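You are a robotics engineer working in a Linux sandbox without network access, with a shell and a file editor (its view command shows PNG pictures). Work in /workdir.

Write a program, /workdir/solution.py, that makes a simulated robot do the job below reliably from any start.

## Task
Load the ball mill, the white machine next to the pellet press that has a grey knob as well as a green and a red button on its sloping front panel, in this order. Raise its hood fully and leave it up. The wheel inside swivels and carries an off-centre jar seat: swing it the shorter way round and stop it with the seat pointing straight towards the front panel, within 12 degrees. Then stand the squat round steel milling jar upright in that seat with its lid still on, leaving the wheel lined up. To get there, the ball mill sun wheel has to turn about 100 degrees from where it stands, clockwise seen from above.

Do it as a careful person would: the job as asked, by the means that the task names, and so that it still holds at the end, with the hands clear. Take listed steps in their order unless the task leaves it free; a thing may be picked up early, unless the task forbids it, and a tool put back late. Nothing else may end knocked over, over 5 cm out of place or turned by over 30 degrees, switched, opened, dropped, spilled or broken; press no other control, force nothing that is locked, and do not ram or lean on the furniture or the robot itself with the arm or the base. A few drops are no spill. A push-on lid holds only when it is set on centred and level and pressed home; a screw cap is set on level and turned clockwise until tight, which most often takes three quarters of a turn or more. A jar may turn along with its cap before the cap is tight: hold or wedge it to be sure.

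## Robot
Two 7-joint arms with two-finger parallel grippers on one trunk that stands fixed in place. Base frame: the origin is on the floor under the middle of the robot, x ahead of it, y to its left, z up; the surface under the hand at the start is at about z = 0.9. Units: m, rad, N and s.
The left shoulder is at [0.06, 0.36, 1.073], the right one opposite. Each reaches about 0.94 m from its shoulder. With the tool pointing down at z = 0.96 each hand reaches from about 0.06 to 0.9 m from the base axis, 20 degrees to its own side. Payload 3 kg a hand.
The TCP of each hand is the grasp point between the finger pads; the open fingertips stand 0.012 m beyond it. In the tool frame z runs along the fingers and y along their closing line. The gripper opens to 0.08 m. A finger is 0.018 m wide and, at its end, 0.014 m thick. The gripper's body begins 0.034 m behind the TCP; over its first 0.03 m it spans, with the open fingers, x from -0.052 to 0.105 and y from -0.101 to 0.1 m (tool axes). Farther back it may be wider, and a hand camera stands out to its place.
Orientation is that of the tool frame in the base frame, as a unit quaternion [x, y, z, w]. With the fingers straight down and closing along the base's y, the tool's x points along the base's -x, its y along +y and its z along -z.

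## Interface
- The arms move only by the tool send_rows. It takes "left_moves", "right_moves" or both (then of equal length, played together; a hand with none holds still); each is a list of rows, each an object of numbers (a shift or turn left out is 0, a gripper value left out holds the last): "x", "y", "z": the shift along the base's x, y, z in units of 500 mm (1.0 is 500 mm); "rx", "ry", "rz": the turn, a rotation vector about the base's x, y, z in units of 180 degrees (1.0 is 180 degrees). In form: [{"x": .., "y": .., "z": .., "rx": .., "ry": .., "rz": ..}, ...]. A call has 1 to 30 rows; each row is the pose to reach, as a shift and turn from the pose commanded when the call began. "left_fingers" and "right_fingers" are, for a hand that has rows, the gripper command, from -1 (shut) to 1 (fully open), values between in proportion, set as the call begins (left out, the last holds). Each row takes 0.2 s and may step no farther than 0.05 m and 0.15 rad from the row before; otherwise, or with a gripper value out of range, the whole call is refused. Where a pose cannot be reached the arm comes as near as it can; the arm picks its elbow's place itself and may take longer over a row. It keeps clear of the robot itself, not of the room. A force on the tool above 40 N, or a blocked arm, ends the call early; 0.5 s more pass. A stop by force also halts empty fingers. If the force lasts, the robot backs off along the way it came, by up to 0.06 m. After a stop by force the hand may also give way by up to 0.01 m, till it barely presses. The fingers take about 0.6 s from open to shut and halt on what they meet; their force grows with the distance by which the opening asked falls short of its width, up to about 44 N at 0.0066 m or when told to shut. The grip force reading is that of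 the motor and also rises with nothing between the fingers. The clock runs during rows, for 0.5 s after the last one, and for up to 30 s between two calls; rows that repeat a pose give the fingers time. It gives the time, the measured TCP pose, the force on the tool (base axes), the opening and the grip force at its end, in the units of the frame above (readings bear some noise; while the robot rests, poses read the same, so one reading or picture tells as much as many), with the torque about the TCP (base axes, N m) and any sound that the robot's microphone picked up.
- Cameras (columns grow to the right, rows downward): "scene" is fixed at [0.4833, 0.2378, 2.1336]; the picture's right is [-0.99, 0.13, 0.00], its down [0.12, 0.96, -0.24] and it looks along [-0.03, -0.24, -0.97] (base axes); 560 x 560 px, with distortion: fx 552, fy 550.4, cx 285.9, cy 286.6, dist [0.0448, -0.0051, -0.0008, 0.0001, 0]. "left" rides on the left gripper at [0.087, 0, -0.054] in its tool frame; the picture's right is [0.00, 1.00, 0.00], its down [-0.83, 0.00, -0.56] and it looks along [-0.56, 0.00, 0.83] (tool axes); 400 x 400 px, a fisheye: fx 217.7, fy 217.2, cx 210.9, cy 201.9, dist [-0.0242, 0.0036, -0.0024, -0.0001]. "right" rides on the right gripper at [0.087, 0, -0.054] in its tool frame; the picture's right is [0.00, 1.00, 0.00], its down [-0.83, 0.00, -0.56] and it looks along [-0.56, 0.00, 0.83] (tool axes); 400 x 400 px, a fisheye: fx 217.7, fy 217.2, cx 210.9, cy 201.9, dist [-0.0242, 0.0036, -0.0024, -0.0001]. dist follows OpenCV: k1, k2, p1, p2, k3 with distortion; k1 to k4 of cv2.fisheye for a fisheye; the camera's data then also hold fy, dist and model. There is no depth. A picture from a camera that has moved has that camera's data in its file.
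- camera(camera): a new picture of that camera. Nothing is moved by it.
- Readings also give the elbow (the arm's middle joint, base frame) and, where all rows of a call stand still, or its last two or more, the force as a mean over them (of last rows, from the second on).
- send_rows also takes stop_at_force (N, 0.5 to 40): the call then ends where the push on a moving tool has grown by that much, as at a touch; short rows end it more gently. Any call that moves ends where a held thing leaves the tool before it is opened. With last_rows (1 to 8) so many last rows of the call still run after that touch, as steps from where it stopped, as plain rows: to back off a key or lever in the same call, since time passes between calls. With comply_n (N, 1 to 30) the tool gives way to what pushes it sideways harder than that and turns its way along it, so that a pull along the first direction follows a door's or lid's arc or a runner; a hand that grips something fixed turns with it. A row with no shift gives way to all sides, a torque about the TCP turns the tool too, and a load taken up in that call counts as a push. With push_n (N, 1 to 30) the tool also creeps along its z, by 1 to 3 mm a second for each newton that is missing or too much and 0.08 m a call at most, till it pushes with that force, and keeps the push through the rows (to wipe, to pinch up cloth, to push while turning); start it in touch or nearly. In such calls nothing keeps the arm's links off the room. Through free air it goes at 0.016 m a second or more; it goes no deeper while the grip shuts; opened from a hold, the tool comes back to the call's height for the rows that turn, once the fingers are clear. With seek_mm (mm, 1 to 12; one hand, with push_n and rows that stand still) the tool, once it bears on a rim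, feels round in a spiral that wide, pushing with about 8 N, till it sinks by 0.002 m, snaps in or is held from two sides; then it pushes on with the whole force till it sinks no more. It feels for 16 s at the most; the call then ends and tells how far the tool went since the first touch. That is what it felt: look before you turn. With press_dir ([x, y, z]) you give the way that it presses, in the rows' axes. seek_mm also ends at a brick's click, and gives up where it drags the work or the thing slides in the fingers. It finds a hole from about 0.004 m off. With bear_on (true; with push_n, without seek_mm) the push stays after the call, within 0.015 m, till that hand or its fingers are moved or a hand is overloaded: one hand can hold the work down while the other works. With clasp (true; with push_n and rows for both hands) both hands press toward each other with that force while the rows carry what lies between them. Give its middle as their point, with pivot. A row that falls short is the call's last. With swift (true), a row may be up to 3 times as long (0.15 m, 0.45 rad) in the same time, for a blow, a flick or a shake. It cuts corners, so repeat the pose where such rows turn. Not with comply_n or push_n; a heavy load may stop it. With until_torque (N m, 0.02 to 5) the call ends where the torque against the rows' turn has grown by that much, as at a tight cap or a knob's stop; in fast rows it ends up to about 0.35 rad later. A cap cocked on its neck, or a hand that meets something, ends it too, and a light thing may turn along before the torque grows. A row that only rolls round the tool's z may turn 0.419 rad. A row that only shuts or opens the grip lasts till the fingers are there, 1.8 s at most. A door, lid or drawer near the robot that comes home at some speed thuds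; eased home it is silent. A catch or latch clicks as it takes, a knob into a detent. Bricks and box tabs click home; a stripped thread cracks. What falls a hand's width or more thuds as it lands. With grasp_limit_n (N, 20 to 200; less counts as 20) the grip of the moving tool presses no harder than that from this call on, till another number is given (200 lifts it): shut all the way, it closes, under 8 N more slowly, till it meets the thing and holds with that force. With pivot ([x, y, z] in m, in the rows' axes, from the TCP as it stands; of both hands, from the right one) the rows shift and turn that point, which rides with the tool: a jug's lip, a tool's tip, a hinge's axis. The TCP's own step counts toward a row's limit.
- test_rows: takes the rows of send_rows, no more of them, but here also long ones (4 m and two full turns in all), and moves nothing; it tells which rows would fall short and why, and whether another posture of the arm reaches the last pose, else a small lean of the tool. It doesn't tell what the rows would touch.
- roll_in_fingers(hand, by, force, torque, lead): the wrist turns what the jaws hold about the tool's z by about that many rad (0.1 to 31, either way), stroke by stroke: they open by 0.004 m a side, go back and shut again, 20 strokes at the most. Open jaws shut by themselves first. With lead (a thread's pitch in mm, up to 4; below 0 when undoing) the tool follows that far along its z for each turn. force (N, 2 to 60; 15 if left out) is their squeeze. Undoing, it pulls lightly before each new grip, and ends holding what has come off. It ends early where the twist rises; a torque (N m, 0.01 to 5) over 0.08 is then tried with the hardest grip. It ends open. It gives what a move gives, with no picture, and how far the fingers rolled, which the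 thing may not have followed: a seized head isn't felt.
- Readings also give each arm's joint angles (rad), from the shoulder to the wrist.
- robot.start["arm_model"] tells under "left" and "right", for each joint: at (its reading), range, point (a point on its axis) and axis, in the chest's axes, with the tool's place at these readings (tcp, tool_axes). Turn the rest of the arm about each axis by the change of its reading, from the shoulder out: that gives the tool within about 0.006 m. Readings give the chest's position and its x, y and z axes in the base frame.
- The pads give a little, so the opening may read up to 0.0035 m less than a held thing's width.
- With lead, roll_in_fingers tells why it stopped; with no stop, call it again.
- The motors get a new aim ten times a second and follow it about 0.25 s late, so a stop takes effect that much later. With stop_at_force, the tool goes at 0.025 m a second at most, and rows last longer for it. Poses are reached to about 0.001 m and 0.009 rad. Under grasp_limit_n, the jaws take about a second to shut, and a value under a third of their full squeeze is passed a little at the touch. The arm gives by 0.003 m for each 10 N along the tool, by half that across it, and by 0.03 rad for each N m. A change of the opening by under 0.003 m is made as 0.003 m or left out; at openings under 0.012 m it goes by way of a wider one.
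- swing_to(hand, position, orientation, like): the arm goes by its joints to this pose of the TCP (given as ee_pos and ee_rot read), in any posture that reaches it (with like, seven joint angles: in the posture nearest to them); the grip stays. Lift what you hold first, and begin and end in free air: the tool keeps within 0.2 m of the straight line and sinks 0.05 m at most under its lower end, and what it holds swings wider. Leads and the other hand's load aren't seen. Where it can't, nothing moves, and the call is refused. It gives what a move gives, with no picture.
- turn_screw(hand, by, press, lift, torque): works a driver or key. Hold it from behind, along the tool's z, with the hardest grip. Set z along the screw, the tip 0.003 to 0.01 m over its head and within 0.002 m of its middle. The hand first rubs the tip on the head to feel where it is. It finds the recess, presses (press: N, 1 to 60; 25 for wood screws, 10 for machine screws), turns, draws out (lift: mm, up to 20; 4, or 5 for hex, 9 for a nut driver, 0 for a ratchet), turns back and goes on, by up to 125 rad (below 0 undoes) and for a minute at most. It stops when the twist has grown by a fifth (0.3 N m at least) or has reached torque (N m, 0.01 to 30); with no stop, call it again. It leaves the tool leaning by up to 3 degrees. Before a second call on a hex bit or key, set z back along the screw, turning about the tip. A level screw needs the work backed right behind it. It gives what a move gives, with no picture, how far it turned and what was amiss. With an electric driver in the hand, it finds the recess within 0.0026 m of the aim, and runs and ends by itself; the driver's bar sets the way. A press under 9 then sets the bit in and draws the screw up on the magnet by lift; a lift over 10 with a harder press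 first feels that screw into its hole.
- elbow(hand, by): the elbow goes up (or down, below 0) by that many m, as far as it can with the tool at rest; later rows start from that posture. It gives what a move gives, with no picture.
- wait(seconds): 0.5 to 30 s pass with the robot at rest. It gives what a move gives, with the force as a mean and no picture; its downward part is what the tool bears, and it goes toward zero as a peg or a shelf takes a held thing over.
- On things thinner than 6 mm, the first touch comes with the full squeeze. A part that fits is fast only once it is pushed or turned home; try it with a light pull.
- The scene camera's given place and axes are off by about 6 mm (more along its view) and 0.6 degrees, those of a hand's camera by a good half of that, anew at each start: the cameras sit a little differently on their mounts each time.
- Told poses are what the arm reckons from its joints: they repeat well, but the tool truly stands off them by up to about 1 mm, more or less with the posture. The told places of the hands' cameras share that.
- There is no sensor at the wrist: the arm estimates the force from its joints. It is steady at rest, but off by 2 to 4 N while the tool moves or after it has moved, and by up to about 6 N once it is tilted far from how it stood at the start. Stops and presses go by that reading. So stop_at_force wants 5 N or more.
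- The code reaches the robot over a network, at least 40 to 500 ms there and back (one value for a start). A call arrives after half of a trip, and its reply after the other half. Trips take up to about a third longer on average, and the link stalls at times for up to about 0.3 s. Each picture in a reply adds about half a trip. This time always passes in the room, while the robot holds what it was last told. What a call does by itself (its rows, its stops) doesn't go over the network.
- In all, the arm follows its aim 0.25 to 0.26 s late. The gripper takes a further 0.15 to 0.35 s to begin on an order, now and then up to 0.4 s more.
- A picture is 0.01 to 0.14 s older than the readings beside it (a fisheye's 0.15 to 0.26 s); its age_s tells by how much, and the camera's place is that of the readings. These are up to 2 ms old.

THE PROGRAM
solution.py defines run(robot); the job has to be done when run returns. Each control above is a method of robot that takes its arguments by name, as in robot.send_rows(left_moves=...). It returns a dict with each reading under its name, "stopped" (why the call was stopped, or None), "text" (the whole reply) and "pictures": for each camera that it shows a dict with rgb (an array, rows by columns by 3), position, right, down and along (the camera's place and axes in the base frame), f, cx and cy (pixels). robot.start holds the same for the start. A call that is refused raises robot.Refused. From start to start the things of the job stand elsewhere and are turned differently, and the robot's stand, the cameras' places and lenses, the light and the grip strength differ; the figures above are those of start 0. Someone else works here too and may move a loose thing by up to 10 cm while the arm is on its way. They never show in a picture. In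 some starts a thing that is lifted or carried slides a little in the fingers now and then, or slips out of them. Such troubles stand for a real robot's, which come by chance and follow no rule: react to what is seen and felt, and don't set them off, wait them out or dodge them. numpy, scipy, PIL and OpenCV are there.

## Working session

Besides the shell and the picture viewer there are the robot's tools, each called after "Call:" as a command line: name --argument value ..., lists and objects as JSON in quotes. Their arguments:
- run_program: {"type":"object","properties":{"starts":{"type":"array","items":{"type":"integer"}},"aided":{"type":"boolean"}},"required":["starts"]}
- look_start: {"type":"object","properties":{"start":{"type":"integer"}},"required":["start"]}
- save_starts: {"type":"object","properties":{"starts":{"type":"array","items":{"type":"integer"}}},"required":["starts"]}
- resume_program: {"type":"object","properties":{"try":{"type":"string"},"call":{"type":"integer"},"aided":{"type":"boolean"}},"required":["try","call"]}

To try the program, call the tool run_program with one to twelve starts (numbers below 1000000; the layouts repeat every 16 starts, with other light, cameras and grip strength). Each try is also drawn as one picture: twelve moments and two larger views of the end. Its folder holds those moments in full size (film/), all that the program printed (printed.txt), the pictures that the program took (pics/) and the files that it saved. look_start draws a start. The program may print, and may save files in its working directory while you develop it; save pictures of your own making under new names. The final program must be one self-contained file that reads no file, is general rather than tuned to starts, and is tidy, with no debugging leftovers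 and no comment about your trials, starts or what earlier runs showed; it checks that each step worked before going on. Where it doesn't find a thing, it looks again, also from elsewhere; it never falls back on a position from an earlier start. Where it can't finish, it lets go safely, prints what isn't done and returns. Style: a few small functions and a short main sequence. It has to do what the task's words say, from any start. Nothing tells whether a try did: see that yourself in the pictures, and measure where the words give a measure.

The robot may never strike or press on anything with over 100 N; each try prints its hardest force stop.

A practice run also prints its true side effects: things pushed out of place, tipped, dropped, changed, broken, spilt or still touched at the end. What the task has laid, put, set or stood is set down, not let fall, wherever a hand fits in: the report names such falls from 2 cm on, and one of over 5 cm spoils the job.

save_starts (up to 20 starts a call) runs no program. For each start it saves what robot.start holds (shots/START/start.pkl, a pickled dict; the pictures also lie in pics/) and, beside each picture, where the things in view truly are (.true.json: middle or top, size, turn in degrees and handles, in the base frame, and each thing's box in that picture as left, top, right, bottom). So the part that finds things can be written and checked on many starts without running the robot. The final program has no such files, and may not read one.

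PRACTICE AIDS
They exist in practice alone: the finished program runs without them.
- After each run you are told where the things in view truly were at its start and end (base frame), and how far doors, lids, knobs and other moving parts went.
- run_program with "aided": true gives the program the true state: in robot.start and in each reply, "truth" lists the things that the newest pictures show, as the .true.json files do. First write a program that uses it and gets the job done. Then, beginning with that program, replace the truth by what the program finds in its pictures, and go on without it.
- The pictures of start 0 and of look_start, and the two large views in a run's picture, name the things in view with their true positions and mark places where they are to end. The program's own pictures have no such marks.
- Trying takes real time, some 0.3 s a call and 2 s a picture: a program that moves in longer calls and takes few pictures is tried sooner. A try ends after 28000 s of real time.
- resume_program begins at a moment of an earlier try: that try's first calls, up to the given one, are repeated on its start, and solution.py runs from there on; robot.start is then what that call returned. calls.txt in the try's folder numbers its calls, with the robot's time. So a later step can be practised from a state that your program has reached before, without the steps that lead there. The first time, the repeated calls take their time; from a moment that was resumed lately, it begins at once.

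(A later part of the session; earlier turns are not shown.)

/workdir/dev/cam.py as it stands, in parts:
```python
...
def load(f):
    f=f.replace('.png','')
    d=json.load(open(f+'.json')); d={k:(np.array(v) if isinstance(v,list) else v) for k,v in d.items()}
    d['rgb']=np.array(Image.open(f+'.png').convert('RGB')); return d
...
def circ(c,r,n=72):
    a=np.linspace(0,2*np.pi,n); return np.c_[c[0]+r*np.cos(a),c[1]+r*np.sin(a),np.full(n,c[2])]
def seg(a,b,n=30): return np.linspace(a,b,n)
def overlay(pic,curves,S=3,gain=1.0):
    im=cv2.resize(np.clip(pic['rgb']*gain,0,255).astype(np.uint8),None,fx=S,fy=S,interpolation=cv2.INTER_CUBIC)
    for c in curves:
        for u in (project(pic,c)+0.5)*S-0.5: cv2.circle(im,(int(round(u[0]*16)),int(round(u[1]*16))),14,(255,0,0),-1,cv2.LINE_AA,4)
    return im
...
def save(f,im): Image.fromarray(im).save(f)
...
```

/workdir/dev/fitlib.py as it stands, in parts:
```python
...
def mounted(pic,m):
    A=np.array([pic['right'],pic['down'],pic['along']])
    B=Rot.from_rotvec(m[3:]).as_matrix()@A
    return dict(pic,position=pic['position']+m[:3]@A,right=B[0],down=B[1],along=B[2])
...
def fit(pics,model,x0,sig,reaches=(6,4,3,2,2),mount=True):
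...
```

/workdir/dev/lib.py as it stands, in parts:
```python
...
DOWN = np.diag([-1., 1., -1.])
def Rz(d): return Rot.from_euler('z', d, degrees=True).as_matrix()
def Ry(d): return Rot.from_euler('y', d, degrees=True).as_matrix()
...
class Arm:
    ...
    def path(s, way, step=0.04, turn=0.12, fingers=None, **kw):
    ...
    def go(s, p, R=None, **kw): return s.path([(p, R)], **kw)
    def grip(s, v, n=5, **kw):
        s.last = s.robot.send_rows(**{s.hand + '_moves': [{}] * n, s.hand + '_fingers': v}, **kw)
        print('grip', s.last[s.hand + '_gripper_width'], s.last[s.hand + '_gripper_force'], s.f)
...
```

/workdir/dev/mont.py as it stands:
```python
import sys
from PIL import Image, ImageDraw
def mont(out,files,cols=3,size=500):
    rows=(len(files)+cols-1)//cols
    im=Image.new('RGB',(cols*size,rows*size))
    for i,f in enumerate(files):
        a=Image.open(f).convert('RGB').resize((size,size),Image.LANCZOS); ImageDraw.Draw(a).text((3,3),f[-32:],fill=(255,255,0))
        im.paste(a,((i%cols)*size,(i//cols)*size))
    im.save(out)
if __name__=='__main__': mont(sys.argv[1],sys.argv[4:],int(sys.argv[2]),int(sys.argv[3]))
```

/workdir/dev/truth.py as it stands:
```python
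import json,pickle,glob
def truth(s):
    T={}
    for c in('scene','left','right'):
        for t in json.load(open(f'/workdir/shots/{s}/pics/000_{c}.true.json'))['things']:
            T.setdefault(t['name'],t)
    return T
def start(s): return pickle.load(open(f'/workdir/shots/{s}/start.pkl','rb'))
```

View /workdir/dev/a.png

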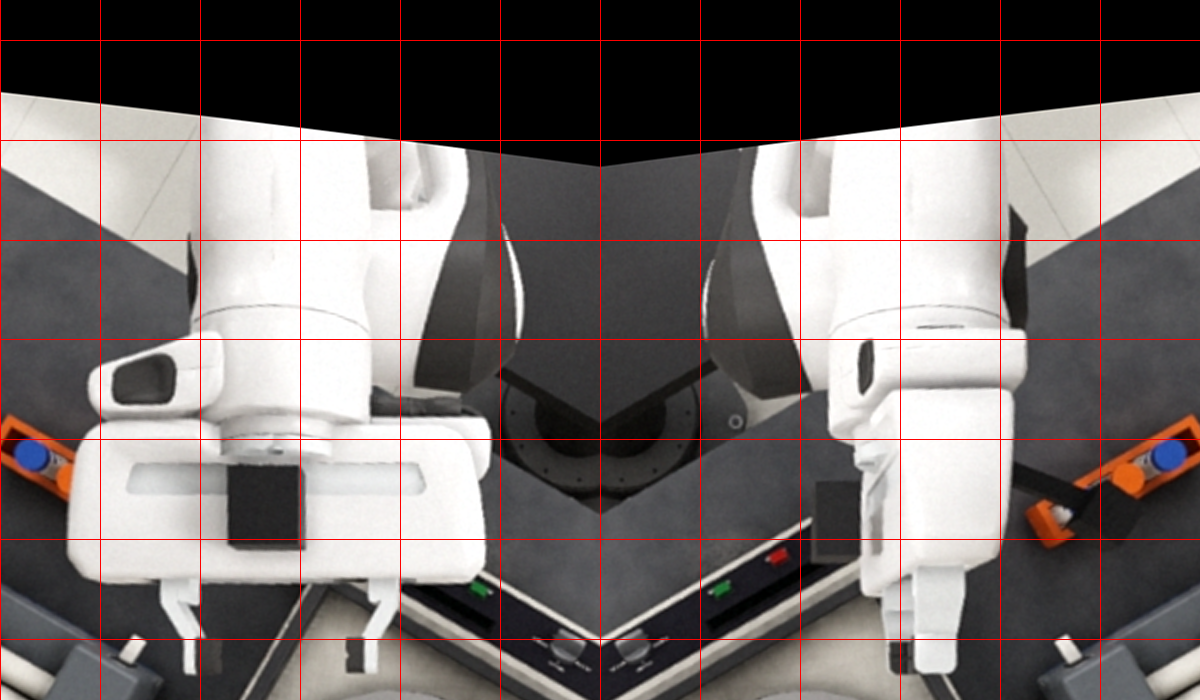

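View /workdir/dev/b.png

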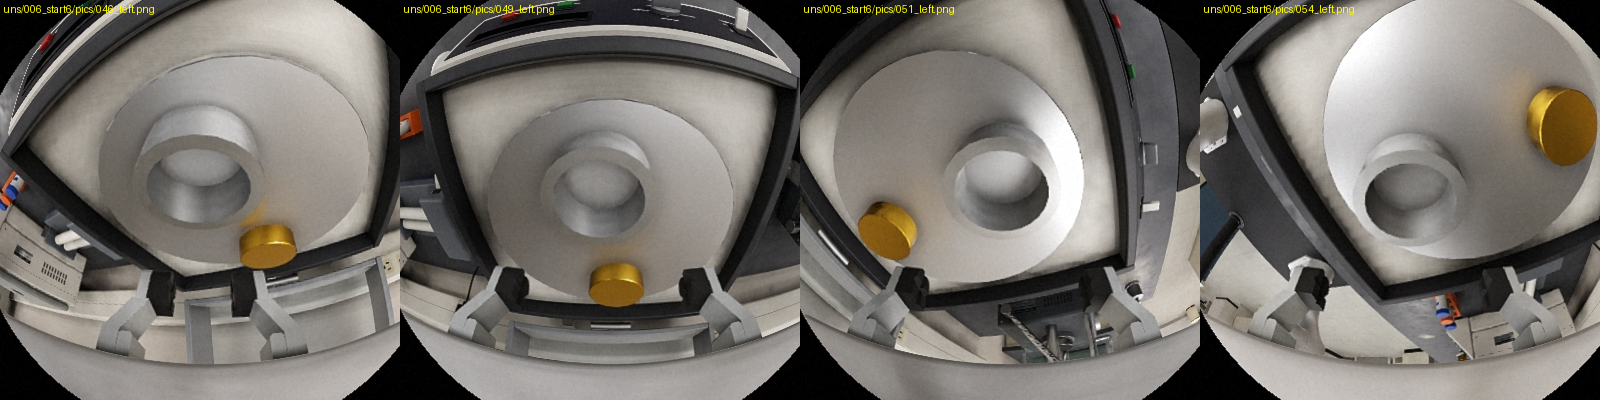

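```bash
cd /workdir/dev; cat > g5.py <<'E'
from fitlib import *
np.set_printoptions(precision=4,suppress=True,linewidth=200)
R='/workdir/runs/006_start6/pics/'
P=[load(R+f) for f in('046_left','049_left','051_left','054_left')]
W=np.array([0.71,0.08,0]); a=np.radians(185.9); u=np.array([np.cos(a),np.sin(a),0])
def box(x0,x1,y0,y1,z): return [seg(W+[x0,y0,z],W+[x1,y0,z]),seg(W+[x0,y1,z],W+[x1,y1,z]),seg(W+[x0,y0,z],W+[x0,y1,z]),seg(W+[x1,y0,z],W+[x1,y1,z])]
def model(x,i):
    Rw,zw,ri,ro,zs,rb,zb,db,x0,x1,y,zc,dx,dy=x
    d=np.array([dx,dy,0])
    return [c+d for c in [circ(W+[0,0,zw],Rw,120),circ(W+0.07*u+[0,0,zs],ri,50),circ(W+0.07*u+[0,0,zs],ro,50),circ(W-db*u+[0,0,zb],rb,50)]+box(x0,x1,-y,y,zc)]
x,m,r=fit(P,model,[0.14,1.09,0.034,0.044,1.13,0.035,1.115,0.08,-0.178,0.178,0.178,1.07,0,0],[0.003]*8+[0.01]*4+[0.003]*2,(5,4,3,3,2,2))
print(x,m,len(r),np.median(abs(r)))
A=np.hstack([overlay(mounted(p,m),model(x,0),2)[:640] for p in P[1:3]])
R='/workdir/runs/003_start0/pics/'; W=np.array([0.61,0.13,0])
C=box(-0.29,0.22,-0.2,0.2,0.9)+box(-0.205,0.22,-0.2,0.2,1.07)+box(-0.19,0.19,-0.19,0.19,1.105)+[seg(W+[-0.29,y,0.94],W+[-0.205,y,1.07]) for y in(-0.2,0.2)]
B=np.hstack([overlay(load(R+f),C,2,1.3)[:640] for f in('015_right','020_right')])
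save('a.png',np.vstack([A,B]))
E
python3 g5.py
```

```text
[ 0.1391  1.0893  0.0343  0.0439  1.1295  0.0345  1.1142  0.0813 -0.177   0.1885  0.1772  1.0691  0.0013  0.0018] [ 0.0047 -0.0032  0.0014  0.0003 -0.001  -0.0045] 981 0.2611089385882831
```

View /workdir/dev/a.png

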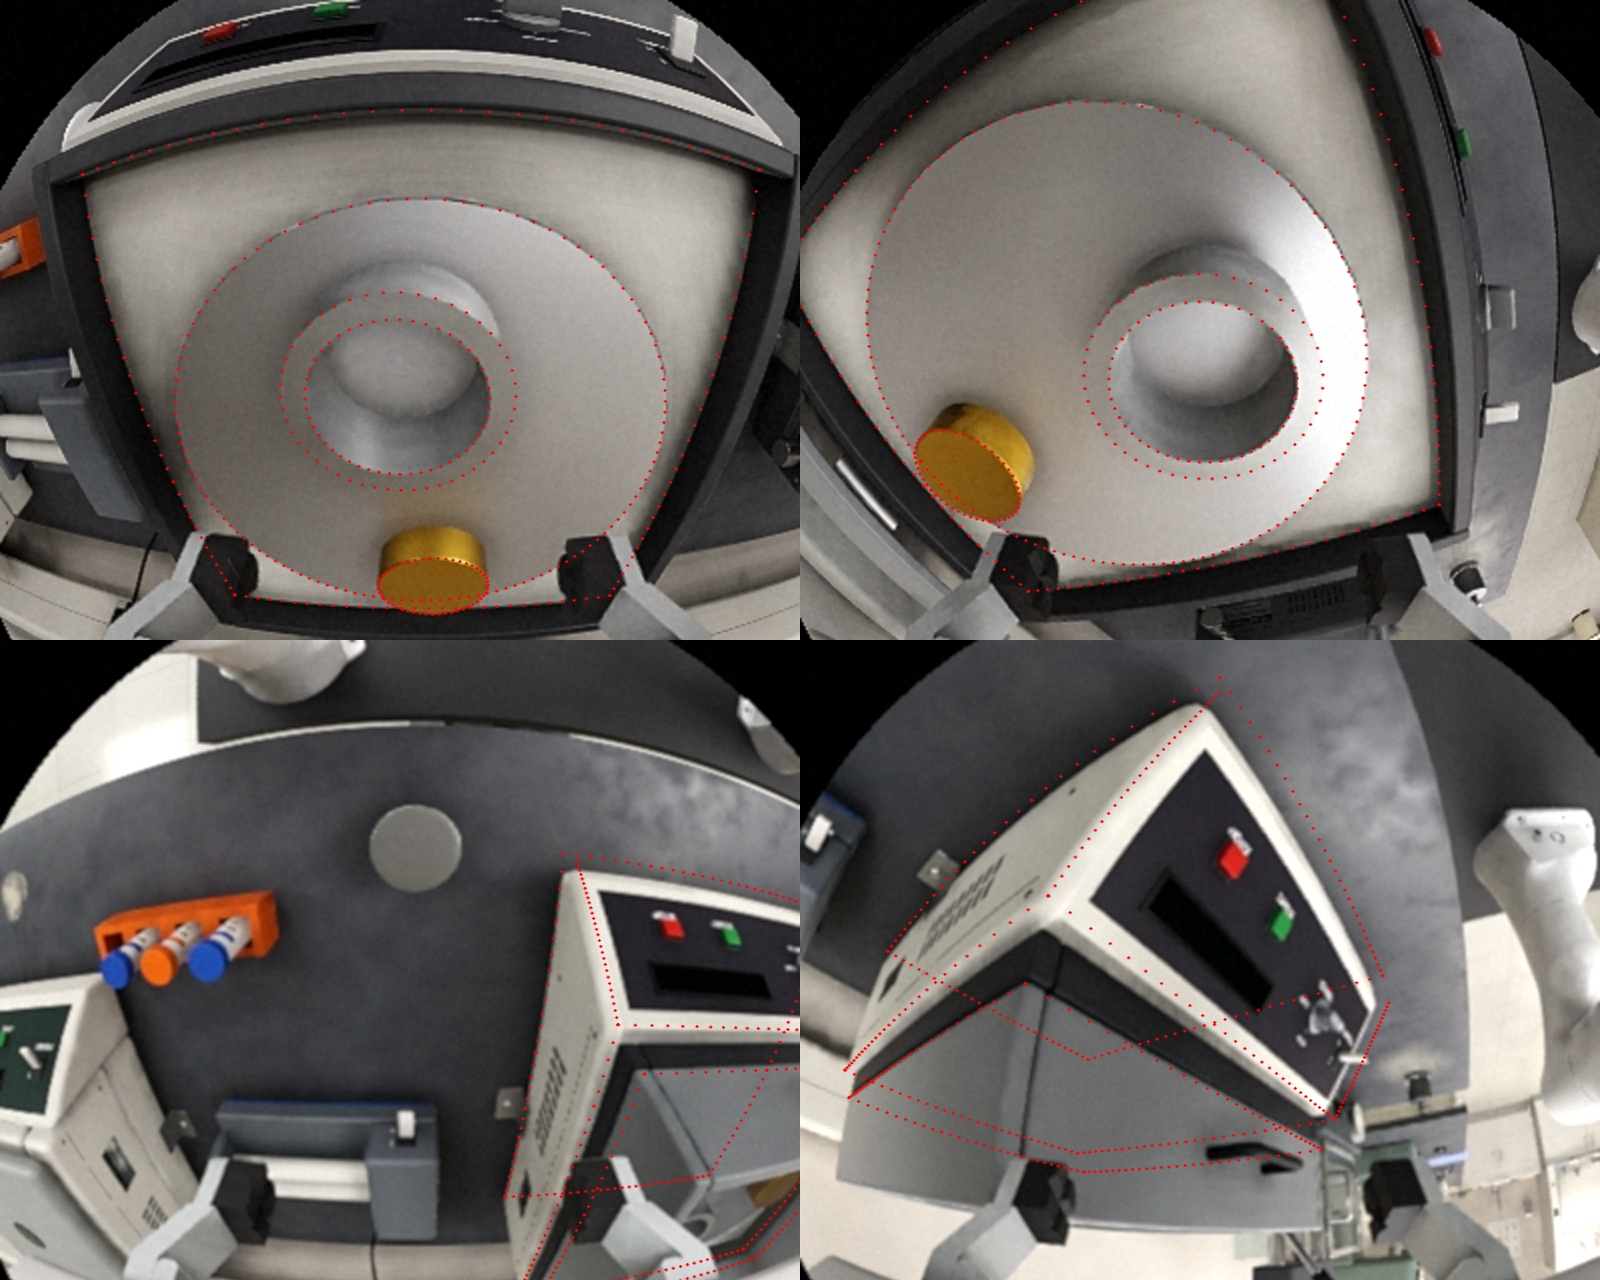

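```bash
cd /workdir; cat > dev/e5.py <<'E'
def run(robot):
    L, Rr = Arm(robot,'left'), Arm(robot,'right')
    W=np.array([0.71,0.08,0]); J=np.array([0.499,-0.18,0.9])
    def tool(a,yaw=0,roll=0): return Rz(yaw)@Ry(a-90)@Rz(roll)@DOWN
    def jar():
        r=robot.camera(camera='right'); print([(t['name'],t['centre'],t['tilt'],t['yaw']) for t in r['truth'] if 'milling' in t['name']])
    R=tool(90,90)
    Rr.go(J+[0,0,0.26],R,fingers=1); jar()
    Rr.go(J+[0,0,0.15],R); jar(); jar()
    Rr.go(J+[0,0,0.09],R,step=0.02); jar()
    for h in (0.052,0.049,0.047,0.045,0.043):
        Rr.go(J+[0,0,h],R,step=0.01)
        Rr.grip(-1,grasp_limit_n=30)
        Rr.grip(1)
    Rr.go(J+[0,0,0.058],R,step=0.01)
    Rr.grip(-1,grasp_limit_n=40); jar()
    Rr.go(J+[0,0,0.068],R,step=0.005); print(robot.wait(seconds=1)['right_ft_force']); jar()
    Rr.go(J+[0,0,0.058],R,step=0.005)
    Rr.grip(1)
    Rr.go(J+[0,0,0.044],R,step=0.01)
    Rr.grip(-1,grasp_limit_n=200); jar()
    Rr.go(J+[0,0,0.1],R,step=0.02); print(robot.wait(seconds=1)['right_ft_force']); jar()
    Rr.go(J+[0,0,0.29],R)
    S=np.array([0.6404,0.0728,1.09])
    Rr.go(S+[0,0,0.1],tool(90,45)); jar()
E
cat dev/lib.py dev/e5.py > solution.py
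```

```text
(no output)
```

Call:
resume_program --try "runs/006_start6" --call 50 --aided true

```text
start 6: the program ran to its end; ended at 173 s after 39 calls; force stops 0; side effects: mill jar is still touched; picture: runs/007_start6/film.png
truly, at the start (base frame, m): ball mill hood middle [0.714, 0.08, 1.164], turned to -0.0 degrees (shut 0.0, open 100.0); ball mill sun wheel middle [0.71, 0.082, 1.086], turned to 100.0 degrees (shut 0.0, open 360.0); milling jar middle [0.499, -0.18, 0.926], turned -90.0 degrees; ball mill jar seat top [0.722, 0.011, 1.09], turned 10.0 degrees; pellet press pump lever middle [0.661, 0.489, 1.185], turned to -0.0 degrees (shut 0.0, open 38.0); sealed slurry tube cap middle [0.569, -0.345, 1.012], turned -90.0 degrees; sealed slurry tube cap middle [0.569, -0.395, 1.012], turned -90.0 degrees; sealed slurry tube cap middle [0.569, -0.445, 1.012], turned -90.0 degrees; ball mill power switch middle [0.46, 0.23, 1.026], turned to -0.0 degrees (shut 0.0, open 36.0); pellet press guard door middle [0.594, 0.653, 1.143], turned to 0.0 degrees (shut 0.0, open 110.0); sealed slurry tube middle [0.569, -0.345, 0.955], turned -90.0 degrees; sealed slurry tube middle [0.569, -0.395, 0.955], turned -90.0 degrees; sealed slurry tube middle [0.569, -0.445, 0.955], turned -90.0 degrees; roller mixer motor switch middle [0.699, -0.265, 0.967], turned to -0.0 degrees (shut 0.0, open 36.0); ball mill speed knob middle [0.463, 0.14, 1.02], turned to 0.0 degrees (shut 0.0, open 180.0); tube rack middle [0.569, -0.42, 0.925], turned -90.0 degrees
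truly, at the end (base frame, m): ball mill hood middle [1.012, 0.08, 1.296], turned to 100.0 degrees (shut 0.0, open 100.0); ball mill sun wheel middle [0.712, 0.08, 1.086], turned to 5.9 degrees (shut 0.0, open 360.0); milling jar middle [0.641, 0.073, 1.173], turned -135.0 degrees; ball mill jar seat top [0.64, 0.073, 1.09], turned -84.0 degrees; milling jar cap middle [0.641, 0.073, 1.208], turned -135.0 degrees; ball mill speed knob middle [0.463, 0.14, 1.02], turned to 0.0 degrees (shut 0.0, open 180.0); ball mill start button middle [0.455, 0.03, 0.998], slid to -0.0 (shut 0.0, open 0.003); ball mill stop button middle [0.455, -0.04, 0.998], slid to -0.0 (shut 0.0, open 0.003); ball mill power switch middle [0.46, 0.23, 1.026], turned to -0.0 degrees (shut 0.0, open 36.0); pellet press pump lever middle [0.661, 0.489, 1.185], turned to -0.0 degrees (shut 0.0, open 38.0); roller mixer motor switch middle [0.699, -0.265, 0.967], turned to -0.0 degrees (shut 0.0, open 36.0)
truly, parts that move: ball mill hood turns from 0 (shut) to 100 (open) degrees: -0 at the start, -0 to 100 on the way, 100 at the end; ball mill sun wheel turns from 0 (shut) to 360 (open) degrees: 100 at the start, 5.9 to 100 on the way, 5.9 at the end; pellet press pump lever turns from 0 (shut) to 38 (open) degrees: -0 at the start, -0 to -0 on the way, -0 at the end; ball mill power switch turns from 0 (shut) to 36 (open) degrees: -0 at the start, -0 to -0 on the way, -0 at the end; pellet press guard door turns from 0 (shut) to 110 (open) degrees: 0 at the start, 0 to 0 on the way, 0 at the end; roller mixer motor switch turns from 0 (shut) to 36 (open) degrees: -0 at the start, -0 to -0 on the way, -0 at the end; ball mill speed knob turns from 0 (shut) to 180 (open) degrees: 0 at the start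, 0 to 0 on the way, 0 at the end; roller mixer front roller turns from 0 (shut) to 360 (open) degrees: 0 at the start, 0 to 0 on the way, 0 at the end
t [ 0.4993 -0.1796  0.945 ] err [ 0.0003  0.0004 -0.    ] rot err 0.007 F [-0.6 -0.2  0.2] w 0.0799 q [0.253, -0.026, 0.138, 2.466, 0.003, 0.695, -1.183] elbow [0.1281, -0.331, 1.3911]
grip 0.064 28.2 [0.3 0.3 0.2]
grip 0.0799 0.1 [-0.6 -0.2  0.2]
right at [ 0.4989 -0.1796  0.9429] err [-0.0001  0.0004 -0.0001] rot err 0.008 F [-0.6  0.4 -0.4] w 0.0799 q [0.253, -0.023, 0.138, 2.468, 0.003, 0.689, -1.182] elbow [0.129, -0.3298, 1.3908]
grip 0.064 28.8 [-1.4  0.3  0. ]
grip 0.0799 0.1 [-0.7  0.4 -0.2]
right at [ 0.4991 -0.1798  0.9576] err [ 0.0001  0.0002 -0.0004] rot err 0.008 F [-0.3  0.6 -3. ] w 0.0799 q [0.253, -0.052, 0.138, 2.457, 0.009, 0.73, -1.185] elbow [0.12, -0.3328, 1.393]
grip 0.0699 36.3 [-0.4  0.6 -3. ]
[('milling jar', [0.499, -0.18, 0.927], 0, -90.0), ('milling jar cap', [0.499, -0.18, 0.962], 0, -90.0)]
right at [ 0.4989 -0.1795  0.9677] err [-0.0001  0.0005 -0.0003] rot err 0.005 F [-0.9  0.7 -8.8] w 0.0699 q [0.253, -0.072, 0.138, 2.447, 0.014, 0.759, -1.189] elbow [0.114, -0.334, 1.394]
[-0.8, 0.5, -9.3]
[('milling jar', [0.499, -0.18, 0.937], 0, -90.0), ('milling jar cap', [0.499, -0.18, 0.972], 0, -90.0)]
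right at [ 0.4994 -0.1796  0.9578] err [ 0.0004  0.0004 -0.0002] rot err 0.007 F [ 0.3  0.9 -5.9] w 0.0699 q [0.253, -0.052, 0.138, 2.454, 0.009, 0.733, -1.187] elbow [0.12, -0.3331, 1.3929]
grip 0.0799 0.0 [-0.3  0.  -1.2]
right at [ 0.4995 -0.1796  0.9436] err [ 0.0005  0.0004 -0.0004] rot err 0.008 F [-0.7  0.2 -1. ] w 0.0799 q [0.251, -0.023, 0.138, 2.464, 0.003, 0.693, -1.182] elbow [0.1289, -0.3301, 1.391]
grip 0.064 35.7 [-1.9 -1.5  0.8]
[('milling jar', [0.499, -0.18, 0.927], 0, -90.0), ('milling jar cap', [0.499, -0.18, 0.962], 0, -90.0)]
right at [ 0.4992 -0.18    0.9996] err [ 0.0002  0.     -0.0004] rot err 0.005 F [-0.3  1.1 -9.1] w 0.064 q [0.253, -0.127, 0.136, 2.416, 0.023, 0.848, -1.197] elbow [0.097, -0.3389, 1.397]
[-0.8, 1.0, -9.2]
[('milling jar', [0.499, -0.18, 0.982], 0, -90.0), ('milling jar cap', [0.499, -0.18, 1.018], 0, -90.0)]
right at [ 0.4996 -0.179   1.1897] err [ 0.0006  0.001  -0.0003] rot err 0.005 F [-1.2 -0.1 -8.7] w 0.064 q [0.255, -0.278, 0.119, 2.065, 0.033, 1.347, -1.206] elbow [0.0501, -0.352, 1.3989]
right at [0.6402 0.0739 1.1894] err [-0.0002  0.0011 -0.0006] rot err 0.008 F [-0.5 -0.6 -8.8] w 0.064 q [0.543, 0.723, 0.227, 0.705, -0.161, 1.726, -0.096] elbow [0.2811, -0.2049, 1.257]
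[('milling jar', [0.641, 0.073, 1.172], 0, -135.0), ('milling jar cap', [0.641, 0.074, 1.208], 0, -135.0)]
```

```bash
cd /workdir; cut -c1-150 runs/007_start6/printed.txt | head -20; ls runs/007_start6/pics/*.png | tr '\n' ' '; python3 dev/mont.py dev/a.png 3 520 $(ls runs/007_start6/pics/*right.png | sed -n '1,2p;4p;7,9p')
```

```text
right at [ 0.4986 -0.1796  1.1596] err [-0.0004  0.0004 -0.0004] rot err 0.007 F [-0.5  0.3 -0.4] w 0.0799 q [0.251, -0.278, 0.124, 2.142, 0.033, 1.26
[('milling jar', [0.499, -0.18, 0.926], 0, -90.0), ('milling jar cap', [0.499, -0.18, 0.962], 0, -90.0)]
right at [ 0.4983 -0.1792  1.0494] err [-0.0007  0.0008 -0.0006] rot err 0.008 F [-0.5  0.1 -1.4] w 0.0799 q [0.255, -0.199, 0.133, 2.353, 0.03, 0.979
[('milling jar', [0.499, -0.18, 0.926], 0, -90.0), ('milling jar cap', [0.499, -0.18, 0.962], 0, -90.0)]
[('milling jar', [0.499, -0.18, 0.926], 0, -90.0), ('milling jar cap', [0.499, -0.18, 0.962], 0, -90.0)]
right at [ 0.499  -0.1791  0.9898] err [ 0.      0.0009 -0.0002] rot err 0.008 F [-0.5  0.6 -0.2] w 0.0799 q [0.255, -0.112, 0.136, 2.428, 0.019, 0.81
[('milling jar', [0.499, -0.18, 0.926], 0, -90.0), ('milling jar cap', [0.499, -0.18, 0.962], 0, -90.0)]
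right at [ 0.499  -0.1791  0.9515] err [ 0.      0.0009 -0.0005] rot err 0.008 F [ 0.1  0.7 -0.5] w 0.0799 q [0.253, -0.04, 0.138, 2.461, 0.005, 0.714
grip 0.0699 29.0 [-0.2  0.7 -0.7]
grip 0.0799 0.1 [-0.1  0.6 -0.6]
right at [ 0.4988 -0.1792  0.9487] err [-0.0002  0.0008 -0.0003] rot err 0.008 F [-0.2  0.1 -0.1] w 0.0799 q [0.253, -0.035, 0.138, 2.463, 0.005, 0.70
grip 0.0699 28.9 [-1.   0.  -1.5]
grip 0.0799 0.0 [-0.9 -0.1 -1.5]
right at [ 0.499  -0.1796  0.9469] err [ 0.      0.0004 -0.0001] rot err 0.008 F [-0.5 -0.5  0.1] w 0.0799 q [0.253, -0.03, 0.138, 2.464, 0.005, 0.702
grip 0.064 28.9 [-2.7 -2.   2.4]
grip 0.0799 0.0 [-0.7 -0.5 -0.1]
right at [ 0.4993 -0.1796  0.945 ] err [ 0.0003  0.0004 -0.    ] rot err 0.007 F [-0.6 -0.2  0.2] w 0.0799 q [0.253, -0.026, 0.138, 2.466, 0.003, 0.69
grip 0.064 28.2 [0.3 0.3 0.2]
grip 0.0799 0.1 [-0.6 -0.2  0.2]
right at [ 0.4989 -0.1796  0.9429] err [-0.0001  0.0004 -0.0001] rot err 0.008 F [-0.6  0.4 -0.4] w 0.0799 q [0.253, -0.023, 0.138, 2.468, 0.003, 0.68
runs/007_start6/pics/069_right.png runs/007_start6/pics/072_right.png runs/007_start6/pics/073_right.png runs/007_start6/pics/075_right.png runs/007_start6/pics/097_right.png runs/007_start6/pics/101_right.png runs/007_start6/pics/107_right.png runs/007_start6/pics/110_right.png runs/007_start6/pics/114_right.png 
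```

View /workdir/dev/a.png

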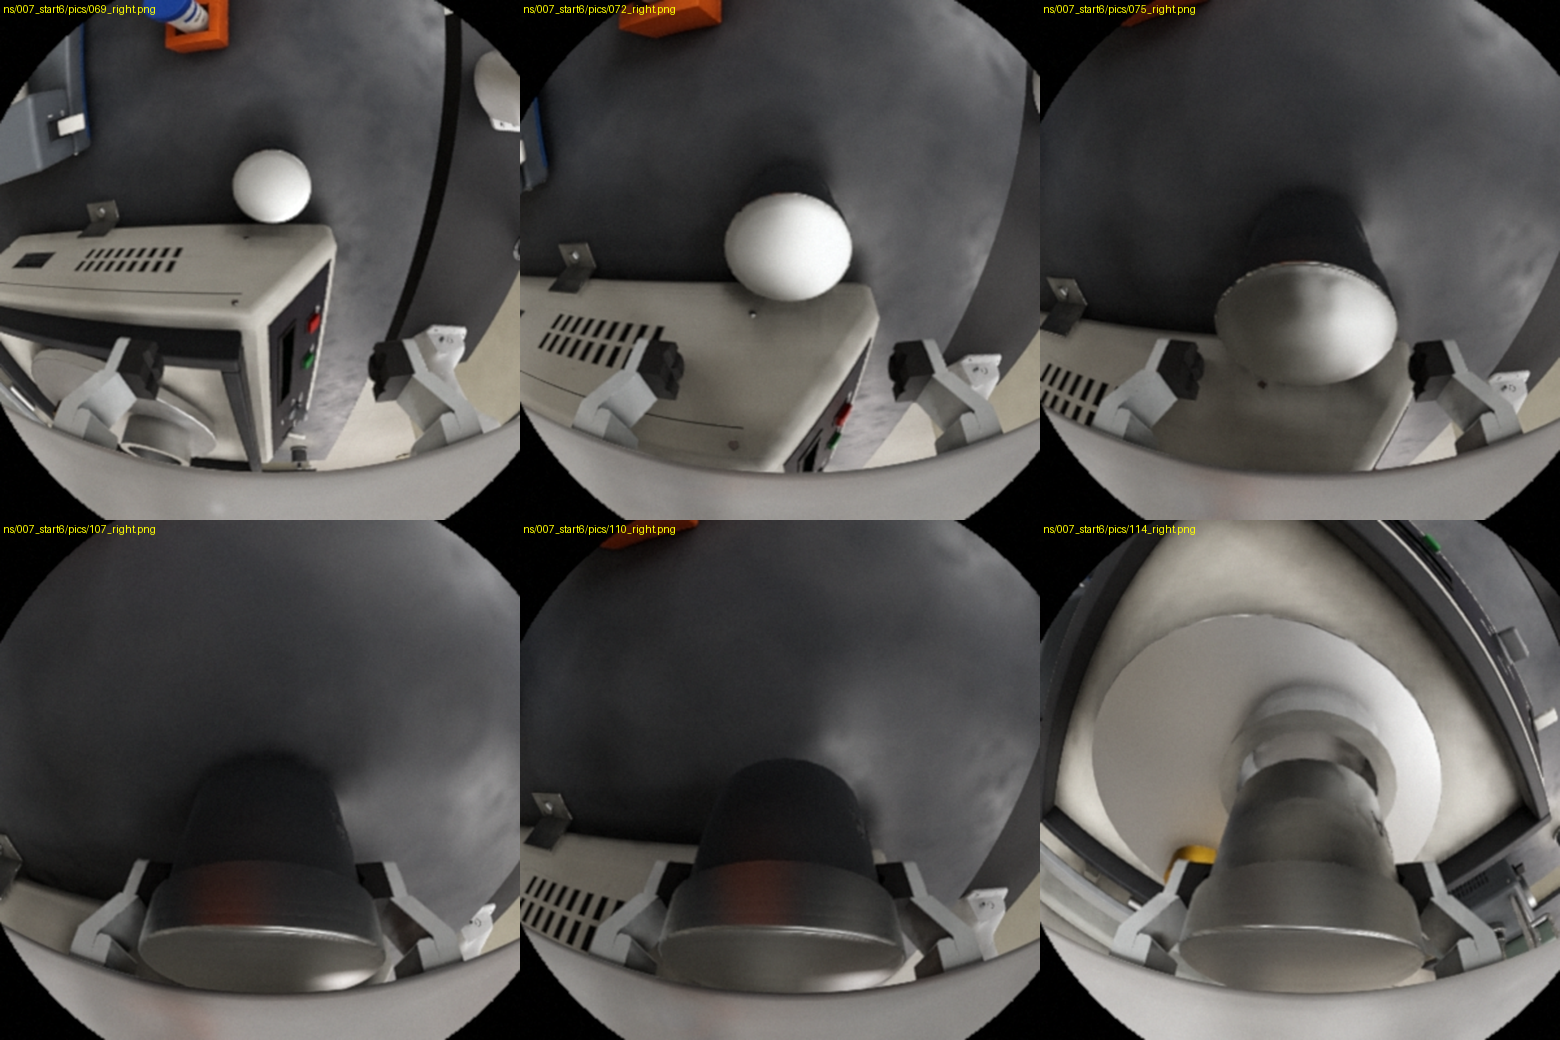

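Call:
save_starts --starts '[16,17,18,19,20,21,22,23,24,25,26,27,28,29,30,31,32,33,34,35]'

```text
shots/16: start.pkl, pics/000_scene.true.json, pics/000_right.true.json, pics/000_left.true.json
shots/17: start.pkl, pics/000_scene.true.json, pics/000_right.true.json, pics/000_left.true.json
shots/18: start.pkl, pics/000_scene.true.json, pics/000_right.true.json, pics/000_left.true.json
shots/19: start.pkl, pics/000_scene.true.json, pics/000_right.true.json, pics/000_left.true.json
shots/20: start.pkl, pics/000_scene.true.json, pics/000_right.true.json, pics/000_left.true.json
shots/21: start.pkl, pics/000_scene.true.json, pics/000_right.true.json, pics/000_left.true.json
shots/22: start.pkl, pics/000_scene.true.json, pics/000_right.true.json, pics/000_left.true.json
shots/23: start.pkl, pics/000_scene.true.json, pics/000_right.true.json, pics/000_left.true.json
shots/24: start.pkl, pics/000_scene.true.json, pics/000_right.true.json, pics/000_left.true.json
shots/25: start.pkl, pics/000_scene.true.json, pics/000_right.true.json, pics/000_left.true.json
shots/26: start.pkl, pics/000_scene.true.json, pics/000_right.true.json, pics/000_left.true.json
shots/27: start.pkl, pics/000_scene.true.json, pics/000_right.true.json, pics/000_left.true.json
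shots/28: start.pkl, pics/000_scene.true.json, pics/000_right.true.json, pics/000_left.true.json
shots/29: start.pkl, pics/000_scene.true.json, pics/000_right.true.json, pics/000_left.true.json
shots/30: start.pkl, pics/000_scene.true.json, pics/000_right.true.json, pics/000_left.true.json
shots/31: start.pkl, pics/000_scene.true.json, pics/000_right.true.json, pics/000_left.true.json
shots/32: start.pkl, pics/000_scene.true.json, pics/000_right.true.json, pics/000_left.true.json
shots/33: start.pkl, pics/000_scene.true.json, pics/000_right.true.json, pics/000_left.true.json
shots/34: start.pkl, pics/000_scene.true.json, pics/000_right.true.json, pics/000_left.true.json
shots/35: start.pkl, pics/000_scene.true.json, pics/000_right.true.json, pics/000_left.true.json
```

Call:
save_starts --starts '[36,37,38,39,40,41,42,43,44,45,46,47,48,49,50,51,52,53,54,55]'

```text
shots/36: start.pkl, pics/000_scene.true.json, pics/000_right.true.json, pics/000_left.true.json
shots/37: start.pkl, pics/000_scene.true.json, pics/000_right.true.json, pics/000_left.true.json
shots/38: start.pkl, pics/000_scene.true.json, pics/000_right.true.json, pics/000_left.true.json
shots/39: start.pkl, pics/000_scene.true.json, pics/000_right.true.json, pics/000_left.true.json
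shots/40: start.pkl, pics/000_scene.true.json, pics/000_right.true.json, pics/000_left.true.json
shots/41: start.pkl, pics/000_scene.true.json, pics/000_right.true.json, pics/000_left.true.json
shots/42: start.pkl, pics/000_scene.true.json, pics/000_right.true.json, pics/000_left.true.json
shots/43: start.pkl, pics/000_scene.true.json, pics/000_right.true.json, pics/000_left.true.json
shots/44: start.pkl, pics/000_scene.true.json, pics/000_right.true.json, pics/000_left.true.json
shots/45: start.pkl, pics/000_scene.true.json, pics/000_right.true.json, pics/000_left.true.json
shots/46: start.pkl, pics/000_scene.true.json, pics/000_right.true.json, pics/000_left.true.json
shots/47: start.pkl, pics/000_scene.true.json, pics/000_right.true.json, pics/000_left.true.json
shots/48: start.pkl, pics/000_scene.true.json, pics/000_right.true.json, pics/000_left.true.json
shots/49: start.pkl, pics/000_scene.true.json, pics/000_right.true.json, pics/000_left.true.json
shots/50: start.pkl, pics/000_scene.true.json, pics/000_right.true.json, pics/000_left.true.json
shots/51: start.pkl, pics/000_scene.true.json, pics/000_right.true.json, pics/000_left.true.json
shots/52: start.pkl, pics/000_scene.true.json, pics/000_right.true.json, pics/000_left.true.json
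shots/53: start.pkl, pics/000_scene.true.json, pics/000_right.true.json, pics/000_left.true.json
shots/54: start.pkl, pics/000_scene.true.json, pics/000_right.true.json, pics/000_left.true.json
shots/55: start.pkl, pics/000_scene.true.json, pics/000_right.true.json, pics/000_left.true.json
```

```bash
cd /workdir; python3 dev/mont.py dev/a.png 6 260 $(for s in $(seq 16 45); do echo shots/$s/pics/000_scene.png; done); python3 -c "
import sys; sys.path.insert(0,'dev')
from truth import *
for s in range(16,56):
    T=truth(s);U=truth(s%16)
    g=lambda T:(T['ball mill hood']['pivot'],T['ball mill sun wheel']['now'],T.get('milling jar',{}).get('centre'))
    if g(T)!=g(U): print(s,g(T),g(U))
"
```

```text
(no output)
```

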